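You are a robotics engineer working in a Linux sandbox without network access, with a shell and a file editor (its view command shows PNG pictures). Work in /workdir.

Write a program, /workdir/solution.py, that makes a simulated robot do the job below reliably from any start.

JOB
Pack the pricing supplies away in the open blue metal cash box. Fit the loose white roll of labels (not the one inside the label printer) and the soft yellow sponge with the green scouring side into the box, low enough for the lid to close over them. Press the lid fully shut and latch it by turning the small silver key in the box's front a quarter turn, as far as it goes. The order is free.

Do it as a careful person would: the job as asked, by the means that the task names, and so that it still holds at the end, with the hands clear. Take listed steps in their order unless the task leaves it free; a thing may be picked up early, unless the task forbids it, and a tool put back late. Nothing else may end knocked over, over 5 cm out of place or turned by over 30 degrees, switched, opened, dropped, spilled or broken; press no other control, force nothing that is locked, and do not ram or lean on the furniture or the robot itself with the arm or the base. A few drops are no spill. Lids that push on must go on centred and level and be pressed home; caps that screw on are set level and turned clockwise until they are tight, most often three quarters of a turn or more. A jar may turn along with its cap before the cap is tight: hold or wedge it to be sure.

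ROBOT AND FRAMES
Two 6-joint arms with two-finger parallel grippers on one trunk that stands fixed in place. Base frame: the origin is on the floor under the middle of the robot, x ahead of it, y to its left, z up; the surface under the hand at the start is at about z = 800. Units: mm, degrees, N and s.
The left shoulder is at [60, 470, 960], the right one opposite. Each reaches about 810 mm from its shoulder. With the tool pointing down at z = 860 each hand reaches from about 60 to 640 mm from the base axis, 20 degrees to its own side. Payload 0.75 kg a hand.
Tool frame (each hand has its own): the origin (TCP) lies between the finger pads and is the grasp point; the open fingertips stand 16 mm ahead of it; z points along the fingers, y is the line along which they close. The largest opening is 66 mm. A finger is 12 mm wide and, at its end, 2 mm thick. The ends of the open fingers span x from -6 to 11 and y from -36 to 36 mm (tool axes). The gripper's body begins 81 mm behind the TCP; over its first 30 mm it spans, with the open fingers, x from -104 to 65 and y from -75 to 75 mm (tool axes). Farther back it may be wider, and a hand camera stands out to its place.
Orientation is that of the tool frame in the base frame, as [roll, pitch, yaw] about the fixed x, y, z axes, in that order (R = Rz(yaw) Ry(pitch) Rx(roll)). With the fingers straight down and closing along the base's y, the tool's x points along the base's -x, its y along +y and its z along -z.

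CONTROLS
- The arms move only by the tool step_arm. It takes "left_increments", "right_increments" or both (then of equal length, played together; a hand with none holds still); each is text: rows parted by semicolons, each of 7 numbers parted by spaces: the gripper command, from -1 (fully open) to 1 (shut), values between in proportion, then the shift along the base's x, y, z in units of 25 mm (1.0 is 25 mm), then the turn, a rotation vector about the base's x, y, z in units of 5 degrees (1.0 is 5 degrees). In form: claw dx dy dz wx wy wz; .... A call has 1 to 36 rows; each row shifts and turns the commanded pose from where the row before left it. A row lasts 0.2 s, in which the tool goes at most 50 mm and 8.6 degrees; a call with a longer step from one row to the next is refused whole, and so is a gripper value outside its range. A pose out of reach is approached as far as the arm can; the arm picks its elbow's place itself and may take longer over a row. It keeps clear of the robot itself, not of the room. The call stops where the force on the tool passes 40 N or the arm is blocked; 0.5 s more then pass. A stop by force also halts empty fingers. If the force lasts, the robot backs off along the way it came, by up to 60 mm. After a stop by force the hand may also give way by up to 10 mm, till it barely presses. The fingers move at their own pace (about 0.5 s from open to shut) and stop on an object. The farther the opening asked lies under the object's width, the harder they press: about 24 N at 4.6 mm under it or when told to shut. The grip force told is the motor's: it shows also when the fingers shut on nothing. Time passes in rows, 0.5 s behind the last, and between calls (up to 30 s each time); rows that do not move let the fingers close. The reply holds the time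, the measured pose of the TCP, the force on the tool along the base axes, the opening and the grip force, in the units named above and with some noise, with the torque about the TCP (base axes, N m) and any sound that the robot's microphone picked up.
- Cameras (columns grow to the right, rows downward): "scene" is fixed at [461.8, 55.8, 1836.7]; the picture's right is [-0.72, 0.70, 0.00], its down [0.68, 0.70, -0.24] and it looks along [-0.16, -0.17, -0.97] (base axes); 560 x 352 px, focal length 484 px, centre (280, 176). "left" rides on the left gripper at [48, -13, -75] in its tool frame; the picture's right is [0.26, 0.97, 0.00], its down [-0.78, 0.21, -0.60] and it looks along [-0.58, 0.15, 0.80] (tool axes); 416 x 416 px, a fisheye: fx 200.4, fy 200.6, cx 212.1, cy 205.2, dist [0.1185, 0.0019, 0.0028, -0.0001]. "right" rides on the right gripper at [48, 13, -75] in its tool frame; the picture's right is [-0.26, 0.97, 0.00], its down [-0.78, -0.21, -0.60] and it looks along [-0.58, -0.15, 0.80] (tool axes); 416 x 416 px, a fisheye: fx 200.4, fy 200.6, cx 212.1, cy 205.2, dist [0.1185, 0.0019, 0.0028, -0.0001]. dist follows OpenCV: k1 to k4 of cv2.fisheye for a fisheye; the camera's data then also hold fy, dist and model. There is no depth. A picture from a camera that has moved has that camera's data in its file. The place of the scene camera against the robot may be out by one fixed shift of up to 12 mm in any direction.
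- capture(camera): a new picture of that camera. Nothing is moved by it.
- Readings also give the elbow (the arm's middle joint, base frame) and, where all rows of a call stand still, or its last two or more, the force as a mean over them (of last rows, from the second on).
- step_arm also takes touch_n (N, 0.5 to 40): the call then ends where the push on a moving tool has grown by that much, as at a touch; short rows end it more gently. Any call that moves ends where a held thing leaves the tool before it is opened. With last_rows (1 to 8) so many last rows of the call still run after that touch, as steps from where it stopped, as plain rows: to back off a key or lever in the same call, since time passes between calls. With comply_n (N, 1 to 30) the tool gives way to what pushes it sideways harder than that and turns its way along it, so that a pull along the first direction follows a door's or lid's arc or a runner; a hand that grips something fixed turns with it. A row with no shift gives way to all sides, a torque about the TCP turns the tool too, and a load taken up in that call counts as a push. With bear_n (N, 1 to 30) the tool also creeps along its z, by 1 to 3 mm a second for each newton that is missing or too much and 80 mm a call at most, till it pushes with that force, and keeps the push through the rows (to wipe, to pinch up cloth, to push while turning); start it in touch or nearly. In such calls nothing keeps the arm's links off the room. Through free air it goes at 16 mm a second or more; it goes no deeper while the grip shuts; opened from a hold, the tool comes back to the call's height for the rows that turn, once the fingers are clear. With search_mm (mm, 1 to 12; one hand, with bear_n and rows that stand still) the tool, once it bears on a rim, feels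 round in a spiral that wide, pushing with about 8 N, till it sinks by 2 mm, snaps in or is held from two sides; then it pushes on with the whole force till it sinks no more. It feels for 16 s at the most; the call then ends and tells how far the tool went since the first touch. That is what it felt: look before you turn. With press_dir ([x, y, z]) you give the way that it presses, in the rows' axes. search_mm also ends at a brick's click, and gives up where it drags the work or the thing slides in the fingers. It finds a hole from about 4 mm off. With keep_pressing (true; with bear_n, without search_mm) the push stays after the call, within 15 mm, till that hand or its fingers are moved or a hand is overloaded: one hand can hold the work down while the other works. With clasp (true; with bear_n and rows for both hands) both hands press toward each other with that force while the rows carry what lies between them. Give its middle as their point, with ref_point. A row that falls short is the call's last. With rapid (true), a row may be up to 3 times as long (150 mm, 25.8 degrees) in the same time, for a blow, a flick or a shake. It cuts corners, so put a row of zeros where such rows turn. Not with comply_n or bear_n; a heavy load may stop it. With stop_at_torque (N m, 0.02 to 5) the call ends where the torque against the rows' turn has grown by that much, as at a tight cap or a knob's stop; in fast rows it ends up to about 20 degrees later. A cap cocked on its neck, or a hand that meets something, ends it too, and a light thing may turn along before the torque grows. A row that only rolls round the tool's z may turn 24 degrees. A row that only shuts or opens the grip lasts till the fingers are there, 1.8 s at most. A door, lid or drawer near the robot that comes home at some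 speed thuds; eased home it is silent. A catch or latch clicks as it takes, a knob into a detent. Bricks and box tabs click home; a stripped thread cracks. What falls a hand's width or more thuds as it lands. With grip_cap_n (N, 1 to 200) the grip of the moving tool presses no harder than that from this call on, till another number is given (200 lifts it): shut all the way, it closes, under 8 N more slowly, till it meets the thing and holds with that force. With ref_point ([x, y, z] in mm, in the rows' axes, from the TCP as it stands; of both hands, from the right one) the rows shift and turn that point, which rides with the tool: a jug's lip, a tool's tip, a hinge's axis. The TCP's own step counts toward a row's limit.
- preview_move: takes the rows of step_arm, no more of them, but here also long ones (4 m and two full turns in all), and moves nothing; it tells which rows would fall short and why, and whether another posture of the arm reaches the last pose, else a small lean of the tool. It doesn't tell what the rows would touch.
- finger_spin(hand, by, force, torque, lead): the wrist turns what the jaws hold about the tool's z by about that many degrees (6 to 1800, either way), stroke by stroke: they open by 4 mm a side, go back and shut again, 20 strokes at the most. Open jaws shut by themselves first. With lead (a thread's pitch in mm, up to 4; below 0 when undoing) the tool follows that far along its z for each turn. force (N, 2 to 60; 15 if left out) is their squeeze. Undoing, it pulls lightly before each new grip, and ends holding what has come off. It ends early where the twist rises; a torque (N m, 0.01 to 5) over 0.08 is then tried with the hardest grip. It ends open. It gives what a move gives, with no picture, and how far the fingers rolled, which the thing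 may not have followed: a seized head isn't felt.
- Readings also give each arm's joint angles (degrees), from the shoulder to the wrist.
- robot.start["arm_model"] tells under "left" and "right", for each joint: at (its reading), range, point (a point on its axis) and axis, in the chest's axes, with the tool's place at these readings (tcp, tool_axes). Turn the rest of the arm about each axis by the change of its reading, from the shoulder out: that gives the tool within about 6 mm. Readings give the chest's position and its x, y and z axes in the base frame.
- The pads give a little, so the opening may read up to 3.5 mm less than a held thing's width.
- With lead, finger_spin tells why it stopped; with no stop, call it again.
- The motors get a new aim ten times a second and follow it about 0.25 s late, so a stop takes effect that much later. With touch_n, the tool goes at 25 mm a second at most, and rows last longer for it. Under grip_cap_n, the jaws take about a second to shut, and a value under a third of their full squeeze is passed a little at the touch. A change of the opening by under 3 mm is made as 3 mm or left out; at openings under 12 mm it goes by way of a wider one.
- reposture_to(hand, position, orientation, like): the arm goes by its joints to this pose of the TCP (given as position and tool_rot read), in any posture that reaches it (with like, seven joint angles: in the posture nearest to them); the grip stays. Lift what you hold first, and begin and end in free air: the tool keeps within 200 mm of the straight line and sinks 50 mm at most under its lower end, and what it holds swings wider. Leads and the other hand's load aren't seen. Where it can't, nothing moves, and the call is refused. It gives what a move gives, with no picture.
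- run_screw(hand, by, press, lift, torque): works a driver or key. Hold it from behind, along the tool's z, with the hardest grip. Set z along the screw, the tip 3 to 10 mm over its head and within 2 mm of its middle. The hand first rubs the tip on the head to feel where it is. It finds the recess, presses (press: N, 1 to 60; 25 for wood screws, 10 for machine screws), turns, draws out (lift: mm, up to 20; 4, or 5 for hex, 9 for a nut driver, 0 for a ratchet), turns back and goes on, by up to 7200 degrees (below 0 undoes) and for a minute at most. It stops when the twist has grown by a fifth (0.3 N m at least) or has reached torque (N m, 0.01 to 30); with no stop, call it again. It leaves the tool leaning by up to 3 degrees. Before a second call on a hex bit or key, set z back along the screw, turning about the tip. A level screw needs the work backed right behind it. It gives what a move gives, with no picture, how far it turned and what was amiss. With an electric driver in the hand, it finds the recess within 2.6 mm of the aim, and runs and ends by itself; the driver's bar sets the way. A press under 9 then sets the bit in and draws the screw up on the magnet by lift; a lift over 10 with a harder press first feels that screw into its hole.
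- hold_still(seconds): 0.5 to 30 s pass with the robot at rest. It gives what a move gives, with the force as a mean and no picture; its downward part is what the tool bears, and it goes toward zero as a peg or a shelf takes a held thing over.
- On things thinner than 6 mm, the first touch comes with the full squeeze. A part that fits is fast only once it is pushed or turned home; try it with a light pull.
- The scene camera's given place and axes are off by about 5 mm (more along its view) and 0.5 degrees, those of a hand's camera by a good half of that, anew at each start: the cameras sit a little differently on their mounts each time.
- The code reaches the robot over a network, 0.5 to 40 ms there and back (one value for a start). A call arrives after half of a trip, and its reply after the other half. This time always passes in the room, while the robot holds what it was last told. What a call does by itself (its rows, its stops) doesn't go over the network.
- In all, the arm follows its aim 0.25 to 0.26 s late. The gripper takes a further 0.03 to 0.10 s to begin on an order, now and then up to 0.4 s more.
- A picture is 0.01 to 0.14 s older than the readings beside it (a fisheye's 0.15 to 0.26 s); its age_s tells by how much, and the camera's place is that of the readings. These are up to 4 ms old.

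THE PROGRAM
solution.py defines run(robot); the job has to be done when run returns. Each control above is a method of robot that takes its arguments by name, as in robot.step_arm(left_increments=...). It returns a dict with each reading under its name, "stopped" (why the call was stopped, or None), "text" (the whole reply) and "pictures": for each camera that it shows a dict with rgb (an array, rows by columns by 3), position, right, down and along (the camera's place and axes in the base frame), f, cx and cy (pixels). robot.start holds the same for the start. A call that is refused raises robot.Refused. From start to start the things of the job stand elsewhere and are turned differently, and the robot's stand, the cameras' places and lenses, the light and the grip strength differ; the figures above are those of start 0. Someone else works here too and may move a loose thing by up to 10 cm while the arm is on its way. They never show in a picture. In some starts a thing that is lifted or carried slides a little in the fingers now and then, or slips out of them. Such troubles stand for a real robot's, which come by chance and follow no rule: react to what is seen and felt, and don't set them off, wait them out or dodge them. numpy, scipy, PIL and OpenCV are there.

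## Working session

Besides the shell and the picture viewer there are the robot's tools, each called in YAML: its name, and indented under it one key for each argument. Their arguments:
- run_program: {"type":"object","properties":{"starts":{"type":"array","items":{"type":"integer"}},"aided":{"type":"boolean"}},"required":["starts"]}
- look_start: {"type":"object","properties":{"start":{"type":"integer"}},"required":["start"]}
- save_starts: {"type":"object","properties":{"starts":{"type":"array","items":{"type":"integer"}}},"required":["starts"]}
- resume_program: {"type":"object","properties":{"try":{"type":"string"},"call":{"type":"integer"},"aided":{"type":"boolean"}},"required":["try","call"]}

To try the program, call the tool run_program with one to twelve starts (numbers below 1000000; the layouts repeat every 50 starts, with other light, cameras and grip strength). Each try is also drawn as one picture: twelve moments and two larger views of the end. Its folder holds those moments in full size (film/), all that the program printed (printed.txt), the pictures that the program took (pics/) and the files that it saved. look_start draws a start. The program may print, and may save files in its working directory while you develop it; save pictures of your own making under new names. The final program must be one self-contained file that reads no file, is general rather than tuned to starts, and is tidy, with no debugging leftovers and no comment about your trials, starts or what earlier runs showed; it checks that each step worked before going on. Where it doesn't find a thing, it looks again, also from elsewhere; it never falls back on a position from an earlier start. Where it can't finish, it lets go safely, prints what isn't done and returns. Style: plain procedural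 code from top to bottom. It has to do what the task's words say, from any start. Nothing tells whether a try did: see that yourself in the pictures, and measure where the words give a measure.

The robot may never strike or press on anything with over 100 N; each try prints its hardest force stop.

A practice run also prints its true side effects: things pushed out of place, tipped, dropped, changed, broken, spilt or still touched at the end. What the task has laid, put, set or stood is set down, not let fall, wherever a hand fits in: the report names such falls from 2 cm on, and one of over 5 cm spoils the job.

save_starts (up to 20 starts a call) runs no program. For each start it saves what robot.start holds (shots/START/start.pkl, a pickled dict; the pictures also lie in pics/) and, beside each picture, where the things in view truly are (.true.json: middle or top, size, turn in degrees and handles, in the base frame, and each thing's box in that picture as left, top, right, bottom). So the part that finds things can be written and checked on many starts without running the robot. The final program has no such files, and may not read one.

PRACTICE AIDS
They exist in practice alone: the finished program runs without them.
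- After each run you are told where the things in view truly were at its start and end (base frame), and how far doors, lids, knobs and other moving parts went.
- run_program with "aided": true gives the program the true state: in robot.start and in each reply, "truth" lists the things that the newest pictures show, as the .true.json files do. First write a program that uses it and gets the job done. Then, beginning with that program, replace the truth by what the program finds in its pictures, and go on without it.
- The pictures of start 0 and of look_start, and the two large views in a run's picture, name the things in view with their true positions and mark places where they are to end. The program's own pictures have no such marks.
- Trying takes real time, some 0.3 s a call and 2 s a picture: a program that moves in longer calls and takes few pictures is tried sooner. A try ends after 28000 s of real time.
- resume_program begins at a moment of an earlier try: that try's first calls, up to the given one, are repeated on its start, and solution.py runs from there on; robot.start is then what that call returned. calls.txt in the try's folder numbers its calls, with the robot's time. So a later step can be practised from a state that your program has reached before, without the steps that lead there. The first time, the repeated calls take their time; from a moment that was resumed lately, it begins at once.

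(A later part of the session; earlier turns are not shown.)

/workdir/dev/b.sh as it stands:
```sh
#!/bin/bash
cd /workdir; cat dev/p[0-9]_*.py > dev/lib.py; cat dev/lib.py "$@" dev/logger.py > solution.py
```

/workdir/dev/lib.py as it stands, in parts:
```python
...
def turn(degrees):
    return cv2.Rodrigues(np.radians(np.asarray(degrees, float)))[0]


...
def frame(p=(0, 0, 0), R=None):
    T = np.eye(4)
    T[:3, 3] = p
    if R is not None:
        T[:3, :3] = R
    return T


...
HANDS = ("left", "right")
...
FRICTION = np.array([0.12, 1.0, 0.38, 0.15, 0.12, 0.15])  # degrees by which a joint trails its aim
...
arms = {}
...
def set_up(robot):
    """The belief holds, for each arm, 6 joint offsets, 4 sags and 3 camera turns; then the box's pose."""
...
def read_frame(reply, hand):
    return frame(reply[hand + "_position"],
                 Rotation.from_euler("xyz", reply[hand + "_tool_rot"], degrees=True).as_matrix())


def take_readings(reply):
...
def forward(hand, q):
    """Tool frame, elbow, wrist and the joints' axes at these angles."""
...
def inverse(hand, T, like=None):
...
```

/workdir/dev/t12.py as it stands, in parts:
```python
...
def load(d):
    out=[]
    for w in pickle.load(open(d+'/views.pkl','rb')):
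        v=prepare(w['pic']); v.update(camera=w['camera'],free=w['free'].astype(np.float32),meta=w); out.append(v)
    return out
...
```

run_program:
  starts: [9,13]
  aided: true

```text
start 9: the program ran to its end; ended at 491 s after 308 calls; force stops 0; side effects: none; picture: runs/033_start9/film.png
truly, at the start (base frame, mm): label roll middle [365.0, -287.0, 831.0], turned 55.0 degrees; cash box top [478.0, 0.0, 803.0], turned -90.0 degrees; sponge middle [341.0, 252.0, 816.0]; cash box lid middle [601.0, 0.0, 933.0], turned to 105.0 degrees (shut 0.0, open 105.0); cash box key middle [381.0, 4.0, 826.0], turned to -0.0 degrees (shut 0.0, open 90.0); cash box middle [471.0, 0.0, 828.0], turned -90.0 degrees; rubber stamp middle [530.0, -280.0, 839.0], turned -90.0 degrees; stock card middle [540.0, 220.0, 800.0], turned -90.0 degrees
truly, at the end (base frame, mm): label roll middle [365.0, -287.0, 831.0], turned 55.0 degrees; cash box top [478.0, 0.0, 803.0], turned -90.0 degrees; sponge middle [400.0, 295.0, 816.0]; cash box lid middle [601.0, 0.0, 933.0], turned to 105.0 degrees (shut 0.0, open 105.0); cash box key middle [381.0, 4.0, 826.0], turned to -0.0 degrees (shut 0.0, open 90.0); stock card middle [540.0, 220.0, 800.0], turned -90.0 degrees; cash box middle [471.0, 0.0, 828.0], turned -90.0 degrees; price card middle [703.0, 250.0, 844.0], turned -90.0 degrees; spray bottle middle [525.0, 580.0, 935.0], turned -70.0 degrees; card block middle [750.0, 250.0, 813.0], turned -90.0 degrees; rubber stamp middle [530.0, -280.0, 839.0], turned -90.0 degrees; microfibre cloth middle [713.0, 477.0, 819.0], its own corners [[753.0, 581.0, 803.0], [809.0, 453.0, 803.0], [640.0, 404.0, 803.0], [715.0, 532.0, 845.0]], 32% lying open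; measuring jug middle [530.0, -660.0, 872.0], turned 10.0 degrees; print key middle [612.0, -516.0, 852.0], slid to -0.0 (shut 0.0, open 3.0); clear key middle [612.0, -548.0, 852.0], slid to -0.0 (shut 0.0, open 3.0)
truly, parts that move: cash box lid turns from 0 (shut) to 105 (open) degrees: 105 at the start, 105 to 105 on the way, 105 at the end; cash box key turns from 0 (shut) to 90 (open) degrees: -0 at the start, -0 to -0 on the way, -0 at the end; print key slides from 0 (shut) to 3 (open) mm: -0 at the start, -0 to -0 on the way, -0 at the end; spray bottle trigger turns from 0 (shut) to 20 (open) degrees: -0 at the start, -0 to -0 on the way, -0 at the end; clear key slides from 0 (shut) to 3 (open) mm: -0 at the start, -0 to -0 on the way, -0 at the end; power slider slides from 0 (shut) to 16 (open) mm: 0 at the start, 0 to 0 on the way, 0 at the end

start 13: the program ran to its end; ended at 253 s after 150 calls; force stops 0; side effects: sponge tipped; picture: runs/033_start13/film.png
truly, at the start (base frame, mm): label roll middle [456.0, -337.0, 831.0], turned -128.0 degrees; cash box top [478.0, 0.0, 803.0], turned -90.0 degrees; sponge middle [263.0, 256.0, 816.0]; cash box lid middle [601.0, 0.0, 933.0], turned to 105.0 degrees (shut 0.0, open 105.0); cash box key middle [381.0, 4.0, 826.0], turned to -0.0 degrees (shut 0.0, open 90.0); cash box middle [471.0, 0.0, 828.0], turned -90.0 degrees; rubber stamp middle [530.0, -280.0, 839.0], turned -90.0 degrees; stock card middle [540.0, 220.0, 800.0], turned -90.0 degrees
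truly, at the end (base frame, mm): label roll middle [456.0, -337.0, 831.0], turned -128.0 degrees; cash box top [478.0, 0.0, 803.0], turned -90.0 degrees; sponge middle [292.0, 258.0, 833.0]; cash box lid middle [601.0, 0.0, 933.0], turned to 105.0 degrees (shut 0.0, open 105.0); cash box key middle [381.0, 4.0, 826.0], turned to -0.0 degrees (shut 0.0, open 90.0); stock card middle [540.0, 220.0, 800.0], turned -90.0 degrees; cash box middle [471.0, 0.0, 828.0], turned -90.0 degrees; rubber stamp middle [530.0, -280.0, 839.0], turned -90.0 degrees; price card middle [703.0, 250.0, 844.0], turned -90.0 degrees; measuring jug middle [530.0, -660.0, 872.0], turned 10.0 degrees; print key middle [612.0, -516.0, 852.0], slid to -0.0 (shut 0.0, open 3.0)
truly, parts that move: cash box lid turns from 0 (shut) to 105 (open) degrees: 105 at the start, 105 to 105 on the way, 105 at the end; cash box key turns from 0 (shut) to 90 (open) degrees: -0 at the start, -0 to -0 on the way, -0 at the end; spray bottle trigger turns from 0 (shut) to 20 (open) degrees: -0 at the start, -0 to -0 on the way, -0 at the end; print key slides from 0 (shut) to 3 (open) mm: -0 at the start, -0 to -0 on the way, -0 at the end; power slider slides from 0 (shut) to 16 (open) mm: 0 at the start, 0 to 0 on the way, 0 at the end; clear key slides from 0 (shut) to 3 (open) mm: -0 at the start, -0 to -0 on the way, -0 at the end
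CRASH
```

```bash
cd /workdir; grep -h -E "RES|END|Error" runs/033_*/trace.txt | cut -c1-200
```

```text
#45 RES bite 17 F 6 e[-0.6  0.6 -0.4] w23.7 | droop 0 low -2 w23.7 g3.6 | droop -0 low -1 w23.7 g3.9 | droop -1 low -2 w23.7 g3.5
#66 RES bite 22 F 6 e[-2.1  1.2 -0.8] w31.6 | droop 4 low 2 w27.3 g4.1 | droop 5 low 3 w27.3 g4.7 | droop 5 low 3 w27.3 g4.4
#87 RES bite 27 F 6 e[-1.2 -0.   0.9] w38.1 | droop 17 low 15 w29.3 g3.3 | droop 17 low 15 w29.3 g3.9 | droop 17 low 15 w29.3 g3.4
#110 RES bite 17 F 4 e[-1.1  1.   1.4] w24.4 | droop -16 low -9 w24.4 g2.4 | droop -16 low -9 w24.4 g2.2 | droop -16 low -9 w24.4 g2.2
#133 RES bite 22 F 4 e[ 0.4  2.5 -1. ] w30.7 | droop -16 low -11 w30.7 g2.2 | droop -16 low -11 w29.8 g3.1 | droop -16 low -12 w29.8 g2.6
#150 END t=253 cpu 8 R(456,-337,831) S(292,258,833) B(471,0,828) L105.0 K-0.0
#47 RES bite 17 F 6 e[-0.   0.8 -1.5] w27.7 | droop 2 low 1 w23.2 g4.5 | droop 2 low 1 w23.2 g4.1 | droop 2 low 1 w23.2 g4.3
#68 RES bite 22 F 6 e[-0.4  1.  -0.3] w36.5 | droop 7 low 6 w28.9 g3.9 | droop 7 low 5 w28.9 g3.6 | droop 7 low 6 w28.9 g4.1
#92 RES bite 27 F 6 e[ 0.9 -0.3  0.6] w42.2 | droop 16 low 19 w34.2 g3.5 | droop 16 low 19 w34.2 g3.4 | droop 16 low 19 w34.2 g3.5
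#116 RES bite 17 F 4 e[-1.1 -1.2  0.8] w30.0 | droop 6 low -1 w26.6 g1.9 | droop 5 low -2 w26.6 g2.7 | droop 5 low -1 w26.6 g2.5
#137 RES bite 22 F 4 e[-0.   0.2 -0.6] w44.1 | droop 7 low 8 w40.7 g2.2 | droop 7 low 7 w40.7 g2.1 | droop 6 low 7 w40.7 g2.4
#163 RES bite 27 F 4 e[-0.5  0.3  2. ] w50.9 | droop 22 low 33 w37.2 g2.3 | droop 22 low 33 w37.2 g3.0 | droop 21 low 32 w37.2 g3.1
#187 RES bite 17 F 9 e[-1.4  0.7 -1.9] w18.2 | droop 3 low 1 w18.2 g5.3 | droop 3 low 1 w18.2 g5.2 | droop 3 low 1 w18.2 g5.9
#209 RES bite 22 F 9 e[ 0.3 -0.3 -0.5] w25.8 | droop 6 low 4 w23.2 g6.0 | droop 7 low 4 w23.2 g5.8 | droop 6 low 3 w23.2 g5.8
#234 RES bite 27 F 9 e[-1.   1.1 -1.6] w30.8 | droop 11 low 12 w25.1 g5.5 | droop 11 low 11 w25.1 g5.2 | droop 11 low 11 w25.1 g5.6
#258 RES bite 22 F 14 e[-0.7 -1.2  1. ] w16.0 | droop 4 low 1 w15.2 g11.3 | droop 5 low 1 w15.2 g11.6 | droop 4 low -0 w15.2 g11.3
#282 RES bite 27 F 14 e[-1.2  0.4 -0. ] w21.7 | droop 10 low 9 w16.7 g10.9 | droop 10 low 9 w16.7 g11.3 | droop 10 low 9 w16.7 g11.3
#303 RES bite 27 F 24 e[-2.2 -0.8 -0.7] w14.8 | droop 9 low 7 w12.9 g18.2 | droop 8 low 6 w12.9 g18.1 | droop 9 low 6 w12.9 g18.4
#308 END t=491 cpu 9 R(365,-287,831) S(400,295,816) B(471,0,828) L105.0 K-0.0
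```

```bash
cd /workdir/dev; ./b.sh; cat > t22.py <<'E'
import sys,pickle,glob
from lib import *
np.set_printoptions(precision=2,suppress=True,linewidth=200)
class R: pass
def torq(hand,q):
    T, elbow, wrist, hinges = forward(hand, q)
    shoulder, palm = arms[hand]["shoulder"], 0.6 * wrist + 0.4 * T[:3, 3]
    moments = np.array([1.3 * (elbow - shoulder) / 2 + (elbow + wrist) / 2 + 1.1 * palm - 2.1 * shoulder,(wrist - elbow) / 2 + 1.1 * (palm - elbow), 1.1 * (palm - wrist), 1.1 * (palm - wrist)])
    return np.concatenate([[0],(np.cross(moments, -0.0098 * Z) * hinges[1:5]).sum(1),[0]])
for d in sorted(glob.glob('../runs/031*'))[:int(sys.argv[1])]:
    L=pickle.load(open(d+'/log.pkl','rb')); r=R(); r.start=L[0][2]; set_up(r)
    aim={h:read_frame(r.start,h) for h in HANDS}; way={h:np.zeros(6) for h in HANDS}; D={h:[] for h in HANDS}; mark={h:arms[h]['q'].copy() for h in HANDS}
    for n,k,rep in L[1:]:
        if n!='step_arm': continue
        h='left' if 'left_increments' in k else 'right'
        rows=np.array([list(map(float,x.split())) for x in k[h+'_increments'].split(';')]); q0=arms[h]['q'].copy()
        for row in rows:
            aim[h]=frame(aim[h][:3,3]+25*row[1:4],turn(5*row[4:7])@aim[h][:3,:3]); qa=inverse(h,aim[h],arms[h]['q'])
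            if qa is not None:
                mv=np.abs(qa-mark[h])>0.3; way[h]=np.where(mv,np.sign(qa-mark[h]),way[h]); mark[h]=np.where(mv,qa,mark[h])
        take_readings(rep); q=arms[h]['q']
        if rep['stopped']: aim[h]=read_frame(rep,h); continue
        if qa is not None and not rows[-1,1:].any(): D[h].append((qa-q,torq(h,q),way[h].copy(),np.abs(q-q0),rep[h+'_position'][2]))
    for h in HANDS:
        E,Tq,W,M,Zs=map(np.array,zip(*D[h])); o=''
        for j in (0,1,2,3,4):
            ok=(M[:,j]>2)&(Zs>880)
            A=np.column_stack([np.ones(ok.sum()),Tq[ok,j]-[0,6.5,2.5,0,0][j],W[ok,j]]); c=np.linalg.lstsq(A,E[ok,j],rcond=None)[0]
            o+=' q%d %s %.2f/%.2f'%(j+1,c,np.std(E[ok,j]-A@c),np.std(E[ok,j]-FRICTION[j]*W[ok,j]))
        print(d[12:],h[0],o)
E
python3 t22.py 5; grep -h -A1 "> put_down" ../runs/031*/trace.txt | grep sight | sed 's/.*| //' | cut -c1-40 | tr '\n' ';'
```

```text
start1 l  q1 [ 0.33  0.   -0.14] 0.34/0.43 q2 [ 0.28 -0.09  1.11] 0.37/0.43 q3 [-1.56  0.23  0.79] 0.94/1.02 q4 [ 7.64 22.89 -7.43] 40.21/42.51 q5 [-5.56 -5.65 -5.63] 24.92/25.54
start1 r  q1 [ 0.52  0.   -0.15] 0.33/0.42 q2 [ 0.17 -0.22  1.33] 0.25/0.69 q3 [-2.92  1.26  0.71] 0.64/0.77 q4 [-0.94  2.03  0.06] 0.14/0.54 q5 [-0.19 -2.41 -0.23] 0.66/0.77
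start10 l  q1 [ 0.2   0.   -0.18] 0.43/0.52 q2 [ 0.67 -0.21  1.24] 0.45/0.76 q3 [-2.05  0.53  0.63] 0.81/0.88 q4 [ 9.72 26.88 -8.68] 40.88/43.78 q5 [ -6.19 -11.63  -7.39] 26.62/27.47
start10 r  q1 [ 0.6   0.   -0.21] 0.44/0.55 q2 [ 0.06 -0.21  1.2 ] 0.25/0.65 q3 [-0.24  0.01  0.77] 0.60/0.72 q4 [-1.14  4.35  0.32] 0.56/1.09 q5 [-0.1  -1.84 -0.05] 0.55/0.62
start12 l  q1 [ 0.43  0.   -0.36] 0.39/0.62 q2 [ 0.53 -0.05  1.14] 0.34/0.38 q3 [-1.58  0.15  0.95] 1.15/1.28 q4 [ 6.64 26.93 -6.77] 37.93/40.33 q5 [-5.41 -1.18 -5.34] 25.33/25.89
start12 r  q1 [ 0.47  0.   -0.31] 0.25/0.47 q2 [ 0.13 -0.21  1.34] 0.25/0.65 q3 [-2.47  1.11  0.68] 0.47/0.63 q4 [-1.63  4.29  0.29] 0.64/1.05 q5 [-0.4  -1.54  0.01] 0.56/0.62
start13 l  q1 [ 0.09  0.   -0.09] 0.29/0.36 q2 [ 0.48 -0.08  1.24] 0.33/0.41 q3 [-1.65  0.2   0.98] 0.84/1.03 q4 [ 8.06 26.22 -7.91] 37.83/40.36 q5 [ 0.3  -0.29  0.36] 0.89/0.92
start13 r  q1 [ 0.41  0.   -0.19] 0.27/0.40 q2 [ 0.09 -0.22  1.14] 0.19/0.67 q3 [-0.3   0.1   0.73] 0.33/0.48 q4 [-1.48  3.21  0.22] 0.65/0.93 q5 [-0.4  -1.96 -0.05] 0.59/0.67
start14 l  q1 [ 0.37  0.   -0.21] 0.33/0.47 q2 [ 0.43 -0.07  1.09] 0.37/0.41 q3 [-2.07  0.4   0.84] 0.98/1.08 q4 [ 6.79 24.67 -8.69] 36.89/39.38 q5 [-5.83 -3.39 -6.13] 25.47/26.17
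start14 r  q1 [ 0.79  0.   -0.16] 0.51/0.58 q2 [ 0.3  -0.24  1.32] 0.30/0.81 q3 [-1.47  0.65  0.72] 0.58/0.70 q4 [-1.53  3.87  0.4 ] 0.79/1.13 q5 [-0.66 -2.27 -0.07] 0.80/0.87
R(468,-62,902) S(396,205,816) B(471,0,82;R(469,-57,835) S(467,44,890) B(471,0,828;R(464,-60,896) S(266,290,816) B(471,0,82;R(467,-57,835) S(464,51,866) B(471,0,828;R(467,-59,899) S(311,338,816) B(471,0,82;R(471,-59,835) S(479,29,887) B(471,0,828;R(465,-60,902) S(263,256,816) B(471,0,82;R(469,-59,835) S(482,39,888) B(471,0,828;R(463,-58,890) S(398,361,816) B(471,0,82;R(470,-62,835) S(481,34,882) B(471,0,828;R(466,-59,888) S(344,336,816) B(471,0,82;R(470,-60,835) S(486,38,886) B(471,0,828;R(466,-71,898) S(263,238,816) B(471,0,82;R(467,-70,835) S(485,28,889) B(471,0,828;R(464,-109,895) S(383,215,816) B(471,-50;R(470,-109,835) S(467,-19,883) B(471,-50;R(466,-71,894) S(480,340,816) B(471,0,82;R(470,-71,835) S(485,50,891) B(471,0,828;R(466,-60,895) S(341,252,816) B(471,0,82;R(469,-58,835) S(468,46,889) B(471,0,828;
```

```bash
cd /workdir/dev; wc -l p*.py; cat b.sh; cat p1_core.py p2_arm.py
```

```text
  256 p1_core.py
  218 p2_arm.py
  118 p3_see.py
   81 p4_things.py
  223 p5_plan.py
  133 p6_find.py
  114 p7_pack.py
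   72 p8_lid.py
   97 p9_key.py
   48 p9_run.py
 1360 total
#!/bin/bash
cd /workdir; cat dev/p[0-9]_*.py > dev/lib.py; cat dev/lib.py "$@" dev/logger.py > solution.py
import numpy as np
import cv2
from scipy.spatial.transform import Rotation

TABLE = 800.0
UP = np.array([0.0, 0.0, 1.0])

# Box frame: origin on the table under its middle, x toward the hinge, y to the left.
BOX_X, BOX_Y, BOX_H, HINGE_H, LID_H, LID_OPEN = 85.0, 125.0, 52.0, 53.0, 30.0, 105.0
KEY = np.array([-108.0, 0.0, 27.0])
KEY_END = 116.0  # the hand rolls past the key's stop by the play of its grip
ROLL_R, ROLL_H, CORE_R = 29.0, 62.0, 12.0
SPONGE = np.array([46.5, 31.5, 31.0])  # half its length, half its width, its height
FLOOR = 3.0
CARRY = dict(roll=72.0, sponge=84.0)  # how high each is lifted to pass over the box's wall
SQUEEZE = dict(roll=20, sponge=6)


# ---------------------------------------------------------------- geometry

def unit(v):
    v = np.asarray(v, float)
    return v / (np.linalg.norm(v, axis=-1, keepdims=True) + 1e-12)


def turn(degrees):
    return cv2.Rodrigues(np.radians(np.asarray(degrees, float)))[0]


def turn_of(R):
    return np.degrees(Rotation.from_matrix(R).as_rotvec())


def frame(p=(0, 0, 0), R=None):
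    T = np.eye(4)
    T[:3, 3] = p
    if R is not None:
        T[:3, :3] = R
    return T


def inv(T):
    return frame(-T[:3, :3].T @ T[:3, 3], T[:3, :3].T)


def apply(T, points):
    return np.asarray(points, float) @ T[:3, :3].T + T[:3, 3]


def nudge(x):
    return frame(x[:3], turn(x[3:6]))


def axes(z, y):
    z = unit(z)
    y = unit(np.asarray(y, float) - z * np.dot(y, z))
    return np.column_stack([np.cross(y, z), y, z])


def flat(x, y, yaw, z=TABLE):
    return frame([x, y, z], turn([0, 0, yaw]))


def yaw_of(v):
    return np.degrees(np.arctan2(v[1], v[0]))


def lid_frame(angle):
    """Lid in the box frame: origin on the hinge, the shut lid lies along -x."""
    return frame([BOX_X, 0, HINGE_H], turn([0, angle, 0]))


# ---------------------------------------------------------------- pictures

def camera_frame(pic):
    u, _, v = np.linalg.svd(np.column_stack([pic["right"], pic["down"], pic["along"]]))
    return frame(pic["position"], u @ v)


def project(pic, X):
    if pic.get("model") == "fisheye":
        r = np.hypot(X[..., 0], X[..., 1]) + 1e-9
        t = np.minimum(np.arctan2(r, X[..., 2]), 1.7)
        k = pic["dist"]
        s = t * (1 + k[0] * t**2 + k[1] * t**4 + k[2] * t**6 + k[3] * t**8) / r
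    else:
        s = 1 / np.maximum(X[..., 2], 1.0)
    return np.stack([pic["cx"] + pic["f"] * X[..., 0] * s,
                     pic["cy"] + pic.get("fy", pic["f"]) * X[..., 1] * s], -1)


def rays(pic, uv):
    uv = np.asarray(uv, float)
    x = (uv[..., 0] - pic["cx"]) / pic["f"]
    y = (uv[..., 1] - pic["cy"]) / pic.get("fy", pic["f"])
    if pic.get("model") != "fisheye":
        return unit(np.stack([x, y, np.ones_like(x)], -1))
    d = np.hypot(x, y) + 1e-9
    t, k = d.copy(), pic["dist"]
    for _ in range(8):
        t -= ((t * (1 + k[0] * t**2 + k[1] * t**4 + k[2] * t**6 + k[3] * t**8) - d)
              / (1 + 3 * k[0] * t**2 + 5 * k[1] * t**4 + 7 * k[2] * t**6 + 9 * k[3] * t**8))
    return np.stack([x / d * np.sin(t), y / d * np.sin(t), np.cos(t)], -1)


def on_level(pic, camera, uv, z):
    d = rays(pic, uv) @ camera[:3, :3].T
    return camera[:3, 3] + d * ((z - camera[2, 3]) / np.minimum(d[..., 2], -1e-3))[..., None]


def sample(image, uv):
    uv = np.asarray(uv, np.float32)
    shape = uv.shape[:-1]
    uv = uv.reshape(-1, shape[-1], 2)
    out = cv2.remap(image, uv[..., 0], uv[..., 1], cv2.INTER_LINEAR, borderMode=cv2.BORDER_CONSTANT)
    return out.reshape(shape + image.shape[2:])


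def prepare(pic):
    """Adds the colour measures that the searches use."""
    rgb = cv2.GaussianBlur(pic["rgb"].astype(np.float32), (0, 0), 0.6)
    r, g, b = rgb[..., 0], rgb[..., 1], rgb[..., 2]
    view = dict(pic, smooth=rgb, camera=camera_frame(pic))
    view["blue"] = np.clip(((b - g - 0.5 * np.abs(g - r)) / (b + 25) - 0.09) / 0.22, 0, 1)
    view["green"] = np.clip(((g - np.maximum(r, b)) / (g + 15) - 0.07) / 0.18, 0, 1)
    view["yellow"] = np.clip(((np.minimum(r, g) - b) / (g + 25) - 0.15) / 0.2, 0, 1) \
        * np.clip(((g + 3) / (r + 3) - 0.72) / 0.08, 0, 1)
    view["free"] = np.zeros(r.shape, np.float32)
    view["free"][2:-2, 2:-2] = 1
    if pic.get("model") == "fisheye":
        rows, cols = np.indices(r.shape)
        view["free"][np.hypot(cols - pic["cx"], rows - pic["cy"]) > 232] = 0
    return view


def cover(view, points, grow=0):
    """Mask of the convex hull of points given in the camera frame."""
    points = np.asarray(points, float)
    pairs = np.linspace(points[:, None], points[None, :], 5).reshape(-1, 3)
    hull = cv2.convexHull(np.clip(project(view, pairs), -3000, 3000).astype(np.float32))
    mask = np.zeros(view["free"].shape, np.uint8)
    cv2.fillConvexPoly(mask, np.int32(np.round(hull)), 1)
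    if grow:
        mask = cv2.dilate(mask, cv2.getStructuringElement(cv2.MORPH_ELLIPSE, (2 * grow + 1,) * 2))
    return mask > 0


# ---------------------------------------------------------------- fitting outlines

def find_edges(view, measure, uv, normal, reach):
    """Along each outward normal: where the measure drops, to a fraction of a pixel."""
    t = np.arange(-reach - 4, reach + 4.01, 0.5)
    line = uv[:, None] + t[None, :, None] * normal[:, None]
    values, free = sample(measure, line), sample(view["free"], line)
    total = np.cumsum(np.pad(values, ((0, 0), (1, 0))), 1)
    k = np.arange(8, len(t) - 8)
    drop = (total[:, k] - total[:, k - 5] - total[:, k + 6] + total[:, k + 1]) / 5
    usable = np.minimum(np.minimum(free[:, k - 5], free[:, k + 5]), free[:, k]) > 0.99
    best = np.argmax(drop * usable * np.exp(-0.5 * (t[k] / reach) ** 2), 1)
    rows = np.arange(len(uv))
    strength = (drop * usable)[rows, best]
    fine = np.arange(-3, 3.01, 0.5)
    colours = sample(view["smooth"], uv[:, None] + (t[k][best][:, None] + fine)[..., None] * normal[:, None])
    way = colours[:, :3].mean(1) - colours[:, -3:].mean(1)
    slope = np.maximum(-np.diff(np.einsum("ijk,ik->ij", colours, unit(way)), axis=1), 0) ** 2 + 1e-9
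    offset = t[k][best] + (slope * (fine[1:] - 0.25)).sum(1) / slope.sum(1)
    return offset, strength, sample(view["free"], uv[None])[0] > 0.99


def fit_outline(view, measure, outline, place, x, doubt, reaches, least=0.25):
    """Moves a model till its outline lies on the picture's edges.

    outline(x) gives model points, points a little along the outline and points inside it;
    place(x, points) takes them to the camera frame. doubt is the spread or covariance of x.
    """
    size = len(x)
    x = np.append(np.asarray(x, float), 0.0)  # the last value is the blur's shift of all edges
    prior, doubt = x.copy(), np.asarray(doubt, float)
    trust = np.diag(np.append(np.zeros(size), 4.0))
    trust[:size, :size] = np.linalg.inv(doubt if doubt.ndim == 2 else np.diag(doubt**2))
    failed = dict(x=prior[:size], share=0.0, count=0)
    for reach in reaches:
        points, ahead, inside = outline(x[:size])
        if len(points) < 8:
            return failed
        uv = project(view, place(x[:size], points))
        along = unit(project(view, place(x[:size], ahead)) - uv)
        normal = np.stack([along[:, 1], -along[:, 0]], 1)
        outward = (normal * (uv - project(view, place(x[:size], inside)))).sum(1) > 0
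        normal *= np.where(outward, 1, -1)[:, None]
        offset, strength, seen = find_edges(view, measure, uv, normal, reach)
        good = strength > least
        if good.sum() < 8:
            return failed
        goal, normal, points = (uv + offset[:, None] * normal)[good], normal[good], points[good]

        def misses(x):
            return ((project(view, place(x[:size], points)) - goal) * normal).sum(1) + x[size]

        scale = max(0.7, reach / 4)
        for _ in range(4):
            miss = misses(x)
            J = np.stack([misses(x + 0.01 * e) - miss for e in np.eye(size + 1)], 1) / 0.01
            w = 1 / (1 + (miss / (1.5 * scale)) ** 2) ** 2 / (2.0 * scale) ** 2
            H = J.T @ (J * w[:, None]) + trust
            x = x - np.linalg.solve(H, J.T @ (w * miss) + trust @ (x - prior))
    near = np.abs(misses(x)) < 1.3
    return dict(x=x[:size], share=near.sum() / max(seen.sum(), near.sum(), 1), count=int(near.sum()),
                cov=np.linalg.inv(H)[:size, :size], edges=goal[near])


def block_outline(low, high, eye, step=6.0):
    """Outline of a block seen from eye, both in the block's frame."""
    low, high = np.asarray(low, float), np.asarray(high, float)
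    points, ahead = [], []
    for a in range(3):
        b, c = (a + 1) % 3, (a + 2) % 3
        for vb, faces_b in ((low[b], eye[b] < low[b]), (high[b], eye[b] > high[b])):
            for vc, faces_c in ((low[c], eye[c] < low[c]), (high[c], eye[c] > high[c])):
                if faces_b != faces_c:
                    s = np.arange(low[a] + 3, high[a] - 2.9, step)
                    p = np.zeros((len(s), 3))
                    p[:, a], p[:, b], p[:, c] = s, vb, vc
                    points.append(p)
                    ahead.append(p + np.eye(3)[a])
    if not points:
        return np.zeros((3, 0, 3))
    points = np.vstack(points)
    return np.array([points, np.vstack(ahead), points + unit((low + high) / 2 - points)])


def corners(low, high):
    return np.array([[x, y, z] for x in (low[0], high[0]) for y in (low[1], high[1]) for z in (low[2], high[2])])


def hits_block(low, high, eye, ways):
    ways = np.where(np.abs(ways) < 1e-9, 1e-9, ways)
    a, b = (np.asarray(low) - eye) / ways, (np.asarray(high) - eye) / ways
    leave = np.maximum(a, b).min(-1)
    return (np.minimum(a, b).max(-1) < leave) & (leave > 0)


def box_blocks(angle):
    return [(np.eye(4), np.array([-BOX_X, -BOX_Y, 0]), np.array([BOX_X, BOX_Y, BOX_H])),
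            (lid_frame(angle), np.array([-2 * BOX_X, -BOX_Y, 0]), np.array([0, BOX_Y, LID_H]))]


def box_outline(eye, angle):
    """Outline of body and lid together, in the box frame."""
    blocks, parts = box_blocks(angle), []
    for (T, low, high), (other, other_low, other_high) in (blocks, blocks[::-1]):
        part = apply(T, block_outline(low, high, apply(inv(T), eye)))
        beyond = apply(inv(other), 3 * part[0] - 2 * part[2])
        other_eye = apply(inv(other), eye)
        parts.append(part[:, ~hits_block(other_low, other_high, other_eye, beyond - other_eye)])
    return np.concatenate(parts, 1)


# ---------------------------------------------------------------- the arms

HANDS = ("left", "right")
JOINTS = [0, 1, 3, 4, 5, 6]
FRICTION = np.array([0.12, 1.0, 0.38, 0.15, 0.12, 0.15])  # degrees by which a joint trails its aim
TOOL_AXES = np.array([[0.0, 0, 1], [0, 1, 0], [-1, 0, 0]])
TIP = np.array([3.0, 0.0, 16.0])  # the middle of the fingers' end, in the tool frame
X, Y, Z = np.eye(3)

arms = {}
world = {}


class Trouble(Exception):
    """A step did not work out."""


def set_up(robot):
    """The belief holds, for each arm, 6 joint offsets, 4 sags and 3 camera turns; then the box's pose."""
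    world.clear()
    arm_doubt = [1.2, 0.7, 0.7, 2.0, 2.0, 2.2, 0.05, 0.1, 0.4, 0.4, 0.3, 0.3, 0.3]
    world.update(robot=robot, lid=LID_OPEN, things={}, set_down=set(), scene_shift=np.zeros(3), belief=np.zeros(30),
                 cov=np.diag(np.square(arm_doubt * 2 + [15.0, 15.0, 1.5, 2.0])))
    for index, hand in enumerate(HANDS):
        model = robot.start["arm_model"][hand]
        shoulder, elbow, wrist = np.array(model["point"])[[1, 3, 5]]
        upper, fore = elbow - shoulder, wrist - elbow
        side = 1 if hand == "right" else -1
        eye = np.array([-0.577, -0.153 * side, 0.8025])
        across = np.array([-0.256 * side, 0.9667, 0.0])
        arms[hand] = dict(
            side=side, part=slice(13 * index, 13 * index + 13), limits=np.array(model["range"])[JOINTS],
            shoulder=shoulder + robot.start["chest position"], upper=np.linalg.norm(upper),
            fore=np.linalg.norm(fore), hand=np.linalg.norm(model["tcp"] - wrist),
            crank=model["at"][3] - np.degrees(np.arccos(unit(upper) @ unit(fore))),
            nominal=frame([48.2, 12.8 * side, -75.5], axes(eye, np.cross(eye, across))), mounts=[],
            aim=read_frame(robot.start, hand), droop=np.zeros(6), way=np.zeros(6), grip=-1.0, load=None, tuned=False)
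        arms[hand]["mount"] = arms[hand]["nominal"]
    take_readings(robot.start)


def read_frame(reply, hand):
    return frame(reply[hand + "_position"],
                 Rotation.from_euler("xyz", reply[hand + "_tool_rot"], degrees=True).as_matrix())


def take_readings(reply):
    for hand, arm in arms.items():
        told = np.array(reply[hand + "_joint angles"])[JOINTS]
        q = inverse(hand, read_frame(reply, hand), told)
        arm["q"] = q if q is not None and np.abs(q - told).max() < 1 else told
        arm["width"] = reply[hand + "_width"]
        arm["force"] = np.array(reply.get(hand + "_mean force", reply[hand + "_force"]))
    return reply


def forward(hand, q):
    """Tool frame, elbow, wrist and the joints' axes at these angles."""
    arm = arms[hand]
    swing = turn(Z * arm["side"] * q[0])
    elbow = arm["shoulder"] + arm["upper"] * (swing @ turn(Y * (q[1] - 90 + arm["crank"])))[:, 0]
    fore = swing @ turn(Y * (q[1] + q[2] - 90))
    wrist = elbow + arm["fore"] * fore[:, 0]
    rolled = fore @ turn(X * arm["side"] * q[3])
    R = rolled @ turn(Y * q[4]) @ turn(X * arm["side"] * q[5]) @ TOOL_AXES
    hinges = np.array([Z * arm["side"], swing[:, 1], swing[:, 1], fore[:, 0] * arm["side"],
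                       rolled[:, 1], R[:, 2] * arm["side"]])
    return frame(wrist + arm["hand"] * R[:, 2], R), elbow, wrist, hinges


def inverse(hand, T, like=None):
    arm = arms[hand]
    d = T[:3, 3] - arm["hand"] * T[:3, 2] - arm["shoulder"]
    a, b, span = arm["upper"], arm["fore"], np.linalg.norm(d)
    if not 20 < span < a + b:
        return None
    bend = np.degrees(np.arccos((span**2 - a**2 - b**2) / (2 * a * b)))
    rise = np.degrees(np.arcsin(d[2] / span) + np.arccos((span**2 + a**2 - b**2) / (2 * a * span)))
    first = [arm["side"] * yaw_of(d), 90 - arm["crank"] - rise, bend + arm["crank"]]
    W = (turn(Z * yaw_of(d)) @ turn(Y * (first[1] + first[2] - 90))).T @ T[:3, :3] @ TOOL_AXES.T
    last = np.degrees([arm["side"] * np.arctan2(W[1, 0], -W[2, 0]), np.arccos(np.clip(W[0, 0], -1, 1)),
                       arm["side"] * np.arctan2(W[0, 1], W[0, 2])])
    options = np.array([first + list(last), first + list(last * [1, -1, 1] + [180, 0, 180])])
    options[:, [3, 5]] = (options[:, [3, 5]] + 180) % 360 - 180
    return options[0 if like is None else np.argmin(np.abs(options - like).sum(1))]


def joint_errors(hand, q, belief):
    """By how much the links lie off the motors' angles: offsets, and sag under the arm's weight."""
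    values = belief[arms[hand]["part"]]
    T, elbow, wrist, hinges = forward(hand, q)
    shoulder, palm = arms[hand]["shoulder"], 0.6 * wrist + 0.4 * T[:3, 3]
    moments = np.array([1.3 * (elbow - shoulder) / 2 + (elbow + wrist) / 2 + 1.1 * palm - 2.1 * shoulder,
                        (wrist - elbow) / 2 + 1.1 * (palm - elbow), 1.1 * (palm - wrist), 1.1 * (palm - wrist)])
    torques = (np.cross(moments, -0.0098 * Z) * hinges[1:5]).sum(1)
    return values[:6] + np.concatenate([[0], values[6:10] * (torques - [6.5, 2.5, 0, 0]), [0]])


def tool(hand, q=None, belief=None):
    """Where the tool truly is."""
    q = arms[hand]["q"] if q is None else q
    return forward(hand, q + joint_errors(hand, q, world["belief"] if belief is None else belief))[0]


def angles_for(hand, T):
    """Motor angles that truly bring the tool to T; None where the arm can't take them well."""
    q = inverse(hand, T)
    if q is None:
        return None
    q = q - joint_errors(hand, q, world["belief"])
    low, high = arms[hand]["limits"].T
    return q if np.all(q > low + 4) and np.all(q < high - 4) and q[2] > 28 and q[4] > 10 else None


def send(hand, aims, rest, **options):
    arm, rows = arms[hand], []
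    for aim in aims:
        shift = aim[:3, 3] - arm["aim"][:3, 3]
        twist = turn_of(aim[:3, :3] @ arm["aim"][:3, :3].T)
        parts = int(max(np.linalg.norm(shift) / 48, np.linalg.norm(twist) / 8.2)) + 1
        rows += [[arm["grip"], *(shift / 25 / parts), *(twist / 5 / parts)]] * parts
        arm["aim"] = aim
    rows += [[arm["grip"], 0, 0, 0, 0, 0, 0]] * rest
    calls = (len(rows) - 1) // 36 + 1
    for chunk in np.array_split(np.array(rows), calls):
        text = "; ".join(" ".join("%.4f" % value for value in row) for row in chunk)
        reply = take_readings(world["robot"].step_arm(**{hand + "_increments": text}, **options))
        if reply["stopped"]:
            break
    if reply["stopped"]:
        arm["aim"], arm["way"] = read_frame(reply, hand), np.zeros(6)
    return reply


def follow(hand, path, free=True, rest=1, again=2, **options):
    """Drives through motor angles, leading each joint by its friction.

    In a stretched arm the friction alone can read as a great force, so there a stop is not taken at once.
    """
    arm, aims = arms[hand], []
    mark = arm["q"].copy()
    for q in path:
        moved = np.abs(q - mark) > 0.12
        arm["way"] = np.where(moved, np.sign(q - mark), arm["way"])
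        mark = np.where(moved, q, mark)
        aims.append(forward(hand, q + arm["droop"] + arm["way"] * FRICTION)[0])
    reply = send(hand, aims, rest, **options)
    if again and "force" in (reply["stopped"] or "") and arm["q"][2] < 55:
        reached = np.argmin(np.abs(np.array(path) - arm["q"]).sum(1))
        return follow(hand, path[min(reached + 1, len(path) - 1):], free, rest, again - 1, **options)
    if free and not reply["stopped"]:
        miss = path[-1] - arm["q"]
        if abs(arm["q"][4]) < 25:  # with a nearly straight wrist only the sum of its two rolls tells
            miss[[3, 5]] = (miss[3] + miss[5]) / 2
        arm["droop"] = np.clip(arm["droop"] + miss, -5, 5)
    return reply


def between(A, B, step):
    """Poses on the straight way from A to B, step mm apart at most."""
    twist = turn_of(B[:3, :3] @ A[:3, :3].T)
    count = int(max(np.linalg.norm(B[:3, 3] - A[:3, 3]) / step, np.linalg.norm(twist) / min(6, step / 2))) + 1
    return [frame(A[:3, 3] + (B[:3, 3] - A[:3, 3]) * t, turn(twist * t) @ A[:3, :3])
            for t in np.arange(1, count + 1) / count]


def path_through(hand, poses):
    path = [angles_for(hand, T) for T in poses]
    if any(q is None for q in path) or np.abs(np.diff(path, axis=0)).max(initial=0) > 60:
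        return None
    return path


def line(hand, goals, step=15.0, **options):
    """Straight moves through the goals."""
    poses = [tool(hand)]
    for goal in goals:
        poses += between(poses[-1], goal, step)
    path = path_through(hand, poses[1:])
    if path is None:
        raise Trouble("the %s arm can't reach that far" % hand)
    return follow(hand, path, **options)


def settle(hand, goal, within=1.2, tries=4):
    for _ in range(tries):
        if np.linalg.norm(tool(hand)[:3, 3] - goal[:3, 3]) < within:
            break
        line(hand, [goal])


def set_fingers(hand, width, force=200):
    """Opens or shuts to this width; a stop on the way is tried again."""
    arm = arms[hand]
    arm["grip"], aim = 1 - width / 33, arm["aim"]
    for _ in range(3):
        if not send(hand, [] if arm["aim"] is aim else [aim], 3, grip_cap_n=force)["stopped"]:
            break


def shifted(T, shift):
    return frame(T[:3, 3] + shift, T[:3, :3])


def tip_at(point, R):
    return frame(np.asarray(point, float) - R @ TIP, R)


def raise_hand(hand, rise):
    """Goes up, and toward the shoulder too where straight up is out of reach."""
    inward = unit((arms[hand]["shoulder"] - tool(hand)[:3, 3]) * [1, 1, 0])
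    for back in (0, 15, 30, 50):
        goal = shifted(tool(hand), rise * Z + back * inward)
        if angles_for(hand, goal) is not None:
            break
    return line(hand, [goal], 10)
```

```bash
cd /workdir/dev; cat p3_see.py p4_things.py
```

```text
# ---------------------------------------------------------------- seeing the fingers and the box

FINGER_NEAR = [(-6.6, -30), (-2.5, 16.0), (8.1, 15.7), (24.4, -30)]  # x, z of the open finger's outline
FINGER_FAR = [(-10.7, -30), (-1.5, 14.2), (8.5, 14.2), (22.4, -30)]


def measure_mount(hand, view):
    """Finds from the open fingers' outline how the camera sits on the hand."""
    arm, parts = arms[hand], []
    for shape, y in ((FINGER_NEAR, 33 * arm["side"]), (FINGER_FAR, -33 * arm["side"])):
        c = np.array([[x, y, z] for x, z in shape])
        for a, b, t in ((c[0], c[1], np.linspace(0, 0.93, 14)), (c[1], c[2], np.linspace(0.25, 0.75, 5)),
                        (c[3], c[2], np.linspace(0, 0.9, 14))):
            p = a + (b - a) * t[:, None]
            parts.append([p, p + unit(b - a), p + unit(c.mean(0) - p)])
    outline = np.concatenate(parts, 1)
    dark = np.clip((105 - view["smooth"].max(2)) / 45, 0, 1) * (1 - view["blue"])
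    fit = fit_outline(view, dark, lambda x: outline, lambda x, p: apply(inv(shifted(arm["nominal"], x)), p),
                      np.zeros(3), [3, 3, 3], (14, 14, 8, 4, 2, 2))
    if fit["share"] > 0.7:
        arm["mounts"].append(fit["x"])
        arm["mount"] = shifted(arm["nominal"], np.median(arm["mounts"], 0))


def finger_blocks(width):
    """Corner points of the fingers and their carriages, in the tool frame."""
    blocks = []
    for s in (1, -1):
        blocks.append([[x, s * (width / 2 + y), z] for x, y, z in (
            (-2, 0, 16), (8, 0, 16), (8, 2, 16), (-2, 2, 16), (-13, 0, -56), (30, 0, -56), (30, 22, -50), (-13, 22, -50))])
        blocks.append([[x, s * (width / 2 + y), z] for x in (-12, 33) for y in (0, 32) for z in (-52, -80)])
    return np.array(blocks)


def eye_frame(hand, belief):
    """The hand's pose as its camera has it; the camera itself is this times the mount."""
    return tool(hand, None, belief) @ frame(R=turn(belief[arms[hand]["part"]][10:]))


def look(camera, pic=None):
    view = prepare(pic or world["robot"].capture(camera=camera)["pictures"][camera])
    view["hand"] = camera if camera in HANDS else None
    hidden = view["smooth"].max(2) < 60
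    if view["hand"]:
        arm = arms[camera]
        if arm["width"] > 65 and len(arm["mounts"]) < 7:
            measure_mount(camera, view)
        view["camera"] = eye_frame(camera, world["belief"]) @ arm["mount"]
        hidden = np.any([cover(view, apply(inv(arm["mount"]), block), 7)
                         for block in finger_blocks(arm["width"])], 0) & (view["smooth"].max(2) < 110)
        if arm["load"]:
            view["free"][cover(view, apply(inv(arm["mount"]), arm["load"]["points"][::2]), 14)] = 0
    else:
        view["camera"] = shifted(view["camera"], world["scene_shift"])
    view["free"][hidden & (view["blue"] < 0.5) & (view["green"] < 0.5)] = 0
    return view


def box_frame(belief=None):
    x, y, yaw, rise = (world["belief"] if belief is None else belief)[26:]
    return flat(x, y, yaw, TABLE + rise)


def search_box(view):
    """Lays the box over the picture's blue at many places and turns; gives the best as x, y, yaw."""
    across = np.linspace(-BOX_Y + 6, BOX_Y - 6, 9)
    body = [[x, y, BOX_H] for x in np.linspace(-BOX_X + 6, BOX_X - 6, 7) for y in across]
    lid = [[-a, y, LID_H / 2] for a in np.linspace(20, 2 * BOX_X - 6, 5) for y in across]
    points = np.vstack([body, apply(lid_frame(world["lid"]), lid)])
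    votes = cv2.GaussianBlur((view["blue"] - 0.4) * view["free"], (0, 0), 1.5)
    places = np.mgrid[300:721:10, -350:351:10, 0:1].reshape(3, -1).T
    best, to_camera = (0.15, None), inv(view["camera"])
    for yaw in np.arange(-30, 31, 5):
        scores = sample(votes, project(view, apply(to_camera, places[:, None] + apply(flat(0, 0, yaw), points)))).mean(1)
        if scores.max() > best[0]:
            best = (scores.max(), [*places[scores.argmax(), :2], yaw])
    return best[1]


def fit_box_from_above(view, guess):
    def outline(x):
        return box_outline(apply(inv(flat(*x)), view["camera"][:3, 3]), world["lid"])

    return fit_outline(view, view["blue"], outline, lambda x, p: apply(inv(view["camera"]) @ flat(*x), p),
                       [*guess, box_frame()[2, 3]], [30, 30, 10, 1 if world["scene_shift"].any() else 15],
                       (12, 8, 5, 3, 3))


def doubt_box(spread, yaw_spread):
    world["cov"][[26, 27, 28], [26, 27, 28]] += np.square([spread, spread, yaw_spread])


def sight_box(view):
    """Fits the box in a hand's picture, and learns from it the box's place and the arm's errors."""
    hand, belief, cov = view["hand"], world["belief"], world["cov"]
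    mount = arms[hand]["mount"]

    def seen_from_box(belief):
        return inv(box_frame(belief)) @ eye_frame(hand, belief)

    expected = seen_from_box(belief)
    changes = [inv(expected) @ seen_from_box(belief + 0.01 * e) for e in np.eye(len(belief))]
    J = np.array([[*T[:3, 3], *turn_of(T[:3, :3])] for T in changes]).T / 0.01
    spread = J @ cov @ J.T + np.diag(np.square([1.5] * 3 + [0.4] * 3))
    fit = max((fit_outline(view, view["blue"],
                           lambda x: box_outline((expected @ nudge(x) @ mount)[:3, 3], world["lid"]),
                           lambda x, p: apply(inv(expected @ nudge(x) @ mount), p), np.zeros(6), spread, reaches)
               for reaches in ((30, 30, 20, 12, 6, 3, 3), (12, 8, 5, 3, 3))), key=lambda fit: fit["count"])
    if fit["share"] < 0.6 or fit["count"] < 40 or fit["x"] @ np.linalg.solve(spread, fit["x"]) > 60:
        return None
    gain = cov @ J.T @ np.linalg.inv(spread)
    world["belief"] = belief + gain @ fit["x"]
    world["cov"] = cov - gain @ (spread - fit["cov"]) @ gain.T
    eye = eye_frame(hand, world["belief"])
    view["camera"] = eye @ mount
    return eye @ inv(expected @ nudge(fit["x"]))


# ---------------------------------------------------------------- seeing the roll and the sponge

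def overhead(view, z, window, step):
    """Points on a level within window (x from, x to, y from, y to), and their pixels."""
    grid = np.mgrid[window[0]:window[1]:step, window[2]:window[3]:step, z:z + 1][..., 0].transpose(1, 2, 0)
    return grid, project(view, apply(inv(view["camera"]), grid))


def offsets(step, reach=75):
    count = int(reach / step)
    return np.mgrid[-count:count + 1, -count:count + 1] * float(step)


def mean_over(image, mask):
    return cv2.filter2D(image, -1, (mask / mask.sum()).astype(np.float32))


def circle(radius, z, count=36):
    a = np.linspace(0, 2 * np.pi, count, endpoint=False)
    return np.array([np.column_stack([r * np.cos(a + da), r * np.sin(a + da), np.full(count, z)])
                     for r, da in ((radius, 0), (radius, 0.05), (radius - 1, 0))])


def find_standing_roll(view, window, floor):
    """A dark core in an even white ring that is brighter than its surroundings."""
    grid, uv = overhead(view, floor + ROLL_H, window, 3)
    white, r = sample(view["smooth"].min(2), uv), np.hypot(*offsets(3, 45))
    ring = (r > 17) & (r < 25)
    level = mean_over(white, ring) + 10
    score = (cv2.erode(white, ring.astype(np.uint8)) - mean_over(white, r < 8)) / level
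    score *= np.clip((level / (mean_over(white, (r > 33) & (r < 45)) + 10) - 0.95) / 0.2, 0, 1)
    best = np.unravel_index(score.argmax(), score.shape)
    if score[best] < 0.3:
        return None
    dark = np.clip(1 - view["smooth"].min(2) / level[best], 0, 1)
    fit = fit_outline(dict(view, free=np.ones_like(dark)), dark, lambda x: circle(CORE_R, ROLL_H),
                      lambda x, p: apply(inv(view["camera"]), p + [x[0], x[1], floor]),
                      grid[best][:2], [8, 8], (6, 3, 2), 0.15)
    if fit["share"] < 0.6:
        return None
    return dict(pose=flat(*fit["x"], 0, floor), half=np.array([ROLL_R, ROLL_R]), height=ROLL_H, round=True)


def search_block(view, measure, window, z, half):
    """The place and turn at which a rectangle is best filled, with little around it."""
    grid, uv = overhead(view, z, window, 4)
    free, image = sample(view["free"], uv), sample(measure * view["free"], uv)
    u, v = offsets(4)
    best = (0.0, None)
    for yaw in range(0, 180, 10):
        c, s = np.cos(np.radians(yaw)), np.sin(np.radians(yaw))
        out = np.maximum(np.abs(c * u + s * v) - half[0], np.abs(c * v - s * u) - half[1])
        inside, around = out < -2, (out > 4) & (out < 16)
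        score = (mean_over(image, inside) / np.maximum(mean_over(free, inside), 0.7)
                 - 1.2 * mean_over(image, around) / np.maximum(mean_over(free, around), 0.5))
        if score.max() > best[0]:
            best = (score.max(), [*grid[np.unravel_index(score.argmax(), score.shape)][:2], yaw])
    return best


def find_sponge(view, window, floor):
    """A green or yellow block, flat or on its long side."""
    measure = np.maximum(view["green"], view["yellow"])
    length, width, thick = SPONGE
    for half, height, top in (((length, width), thick, view["green"]), ((length, width), thick, measure),
                              ((length, thick / 2), 2 * width, measure)):
        score, guess = search_block(view, top, window, floor + height - 4, half)
        if score < 0.65:
            continue

        def outline(x):
            eye = apply(inv(flat(*x)), view["camera"][:3, 3])
            return block_outline([-half[0], -half[1], 2], [*half, height], eye, 4.0)

        fit = fit_outline(view, measure, outline, lambda x, p: apply(inv(view["camera"]) @ flat(*x), p),
                          [*guess, floor], [12, 12, 10, 2], (12, 8, 4, 3))
        if fit["share"] > 0.5:
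            return dict(pose=flat(*fit["x"][:3], floor), half=np.array(half), height=height, round=False)
    return None
```

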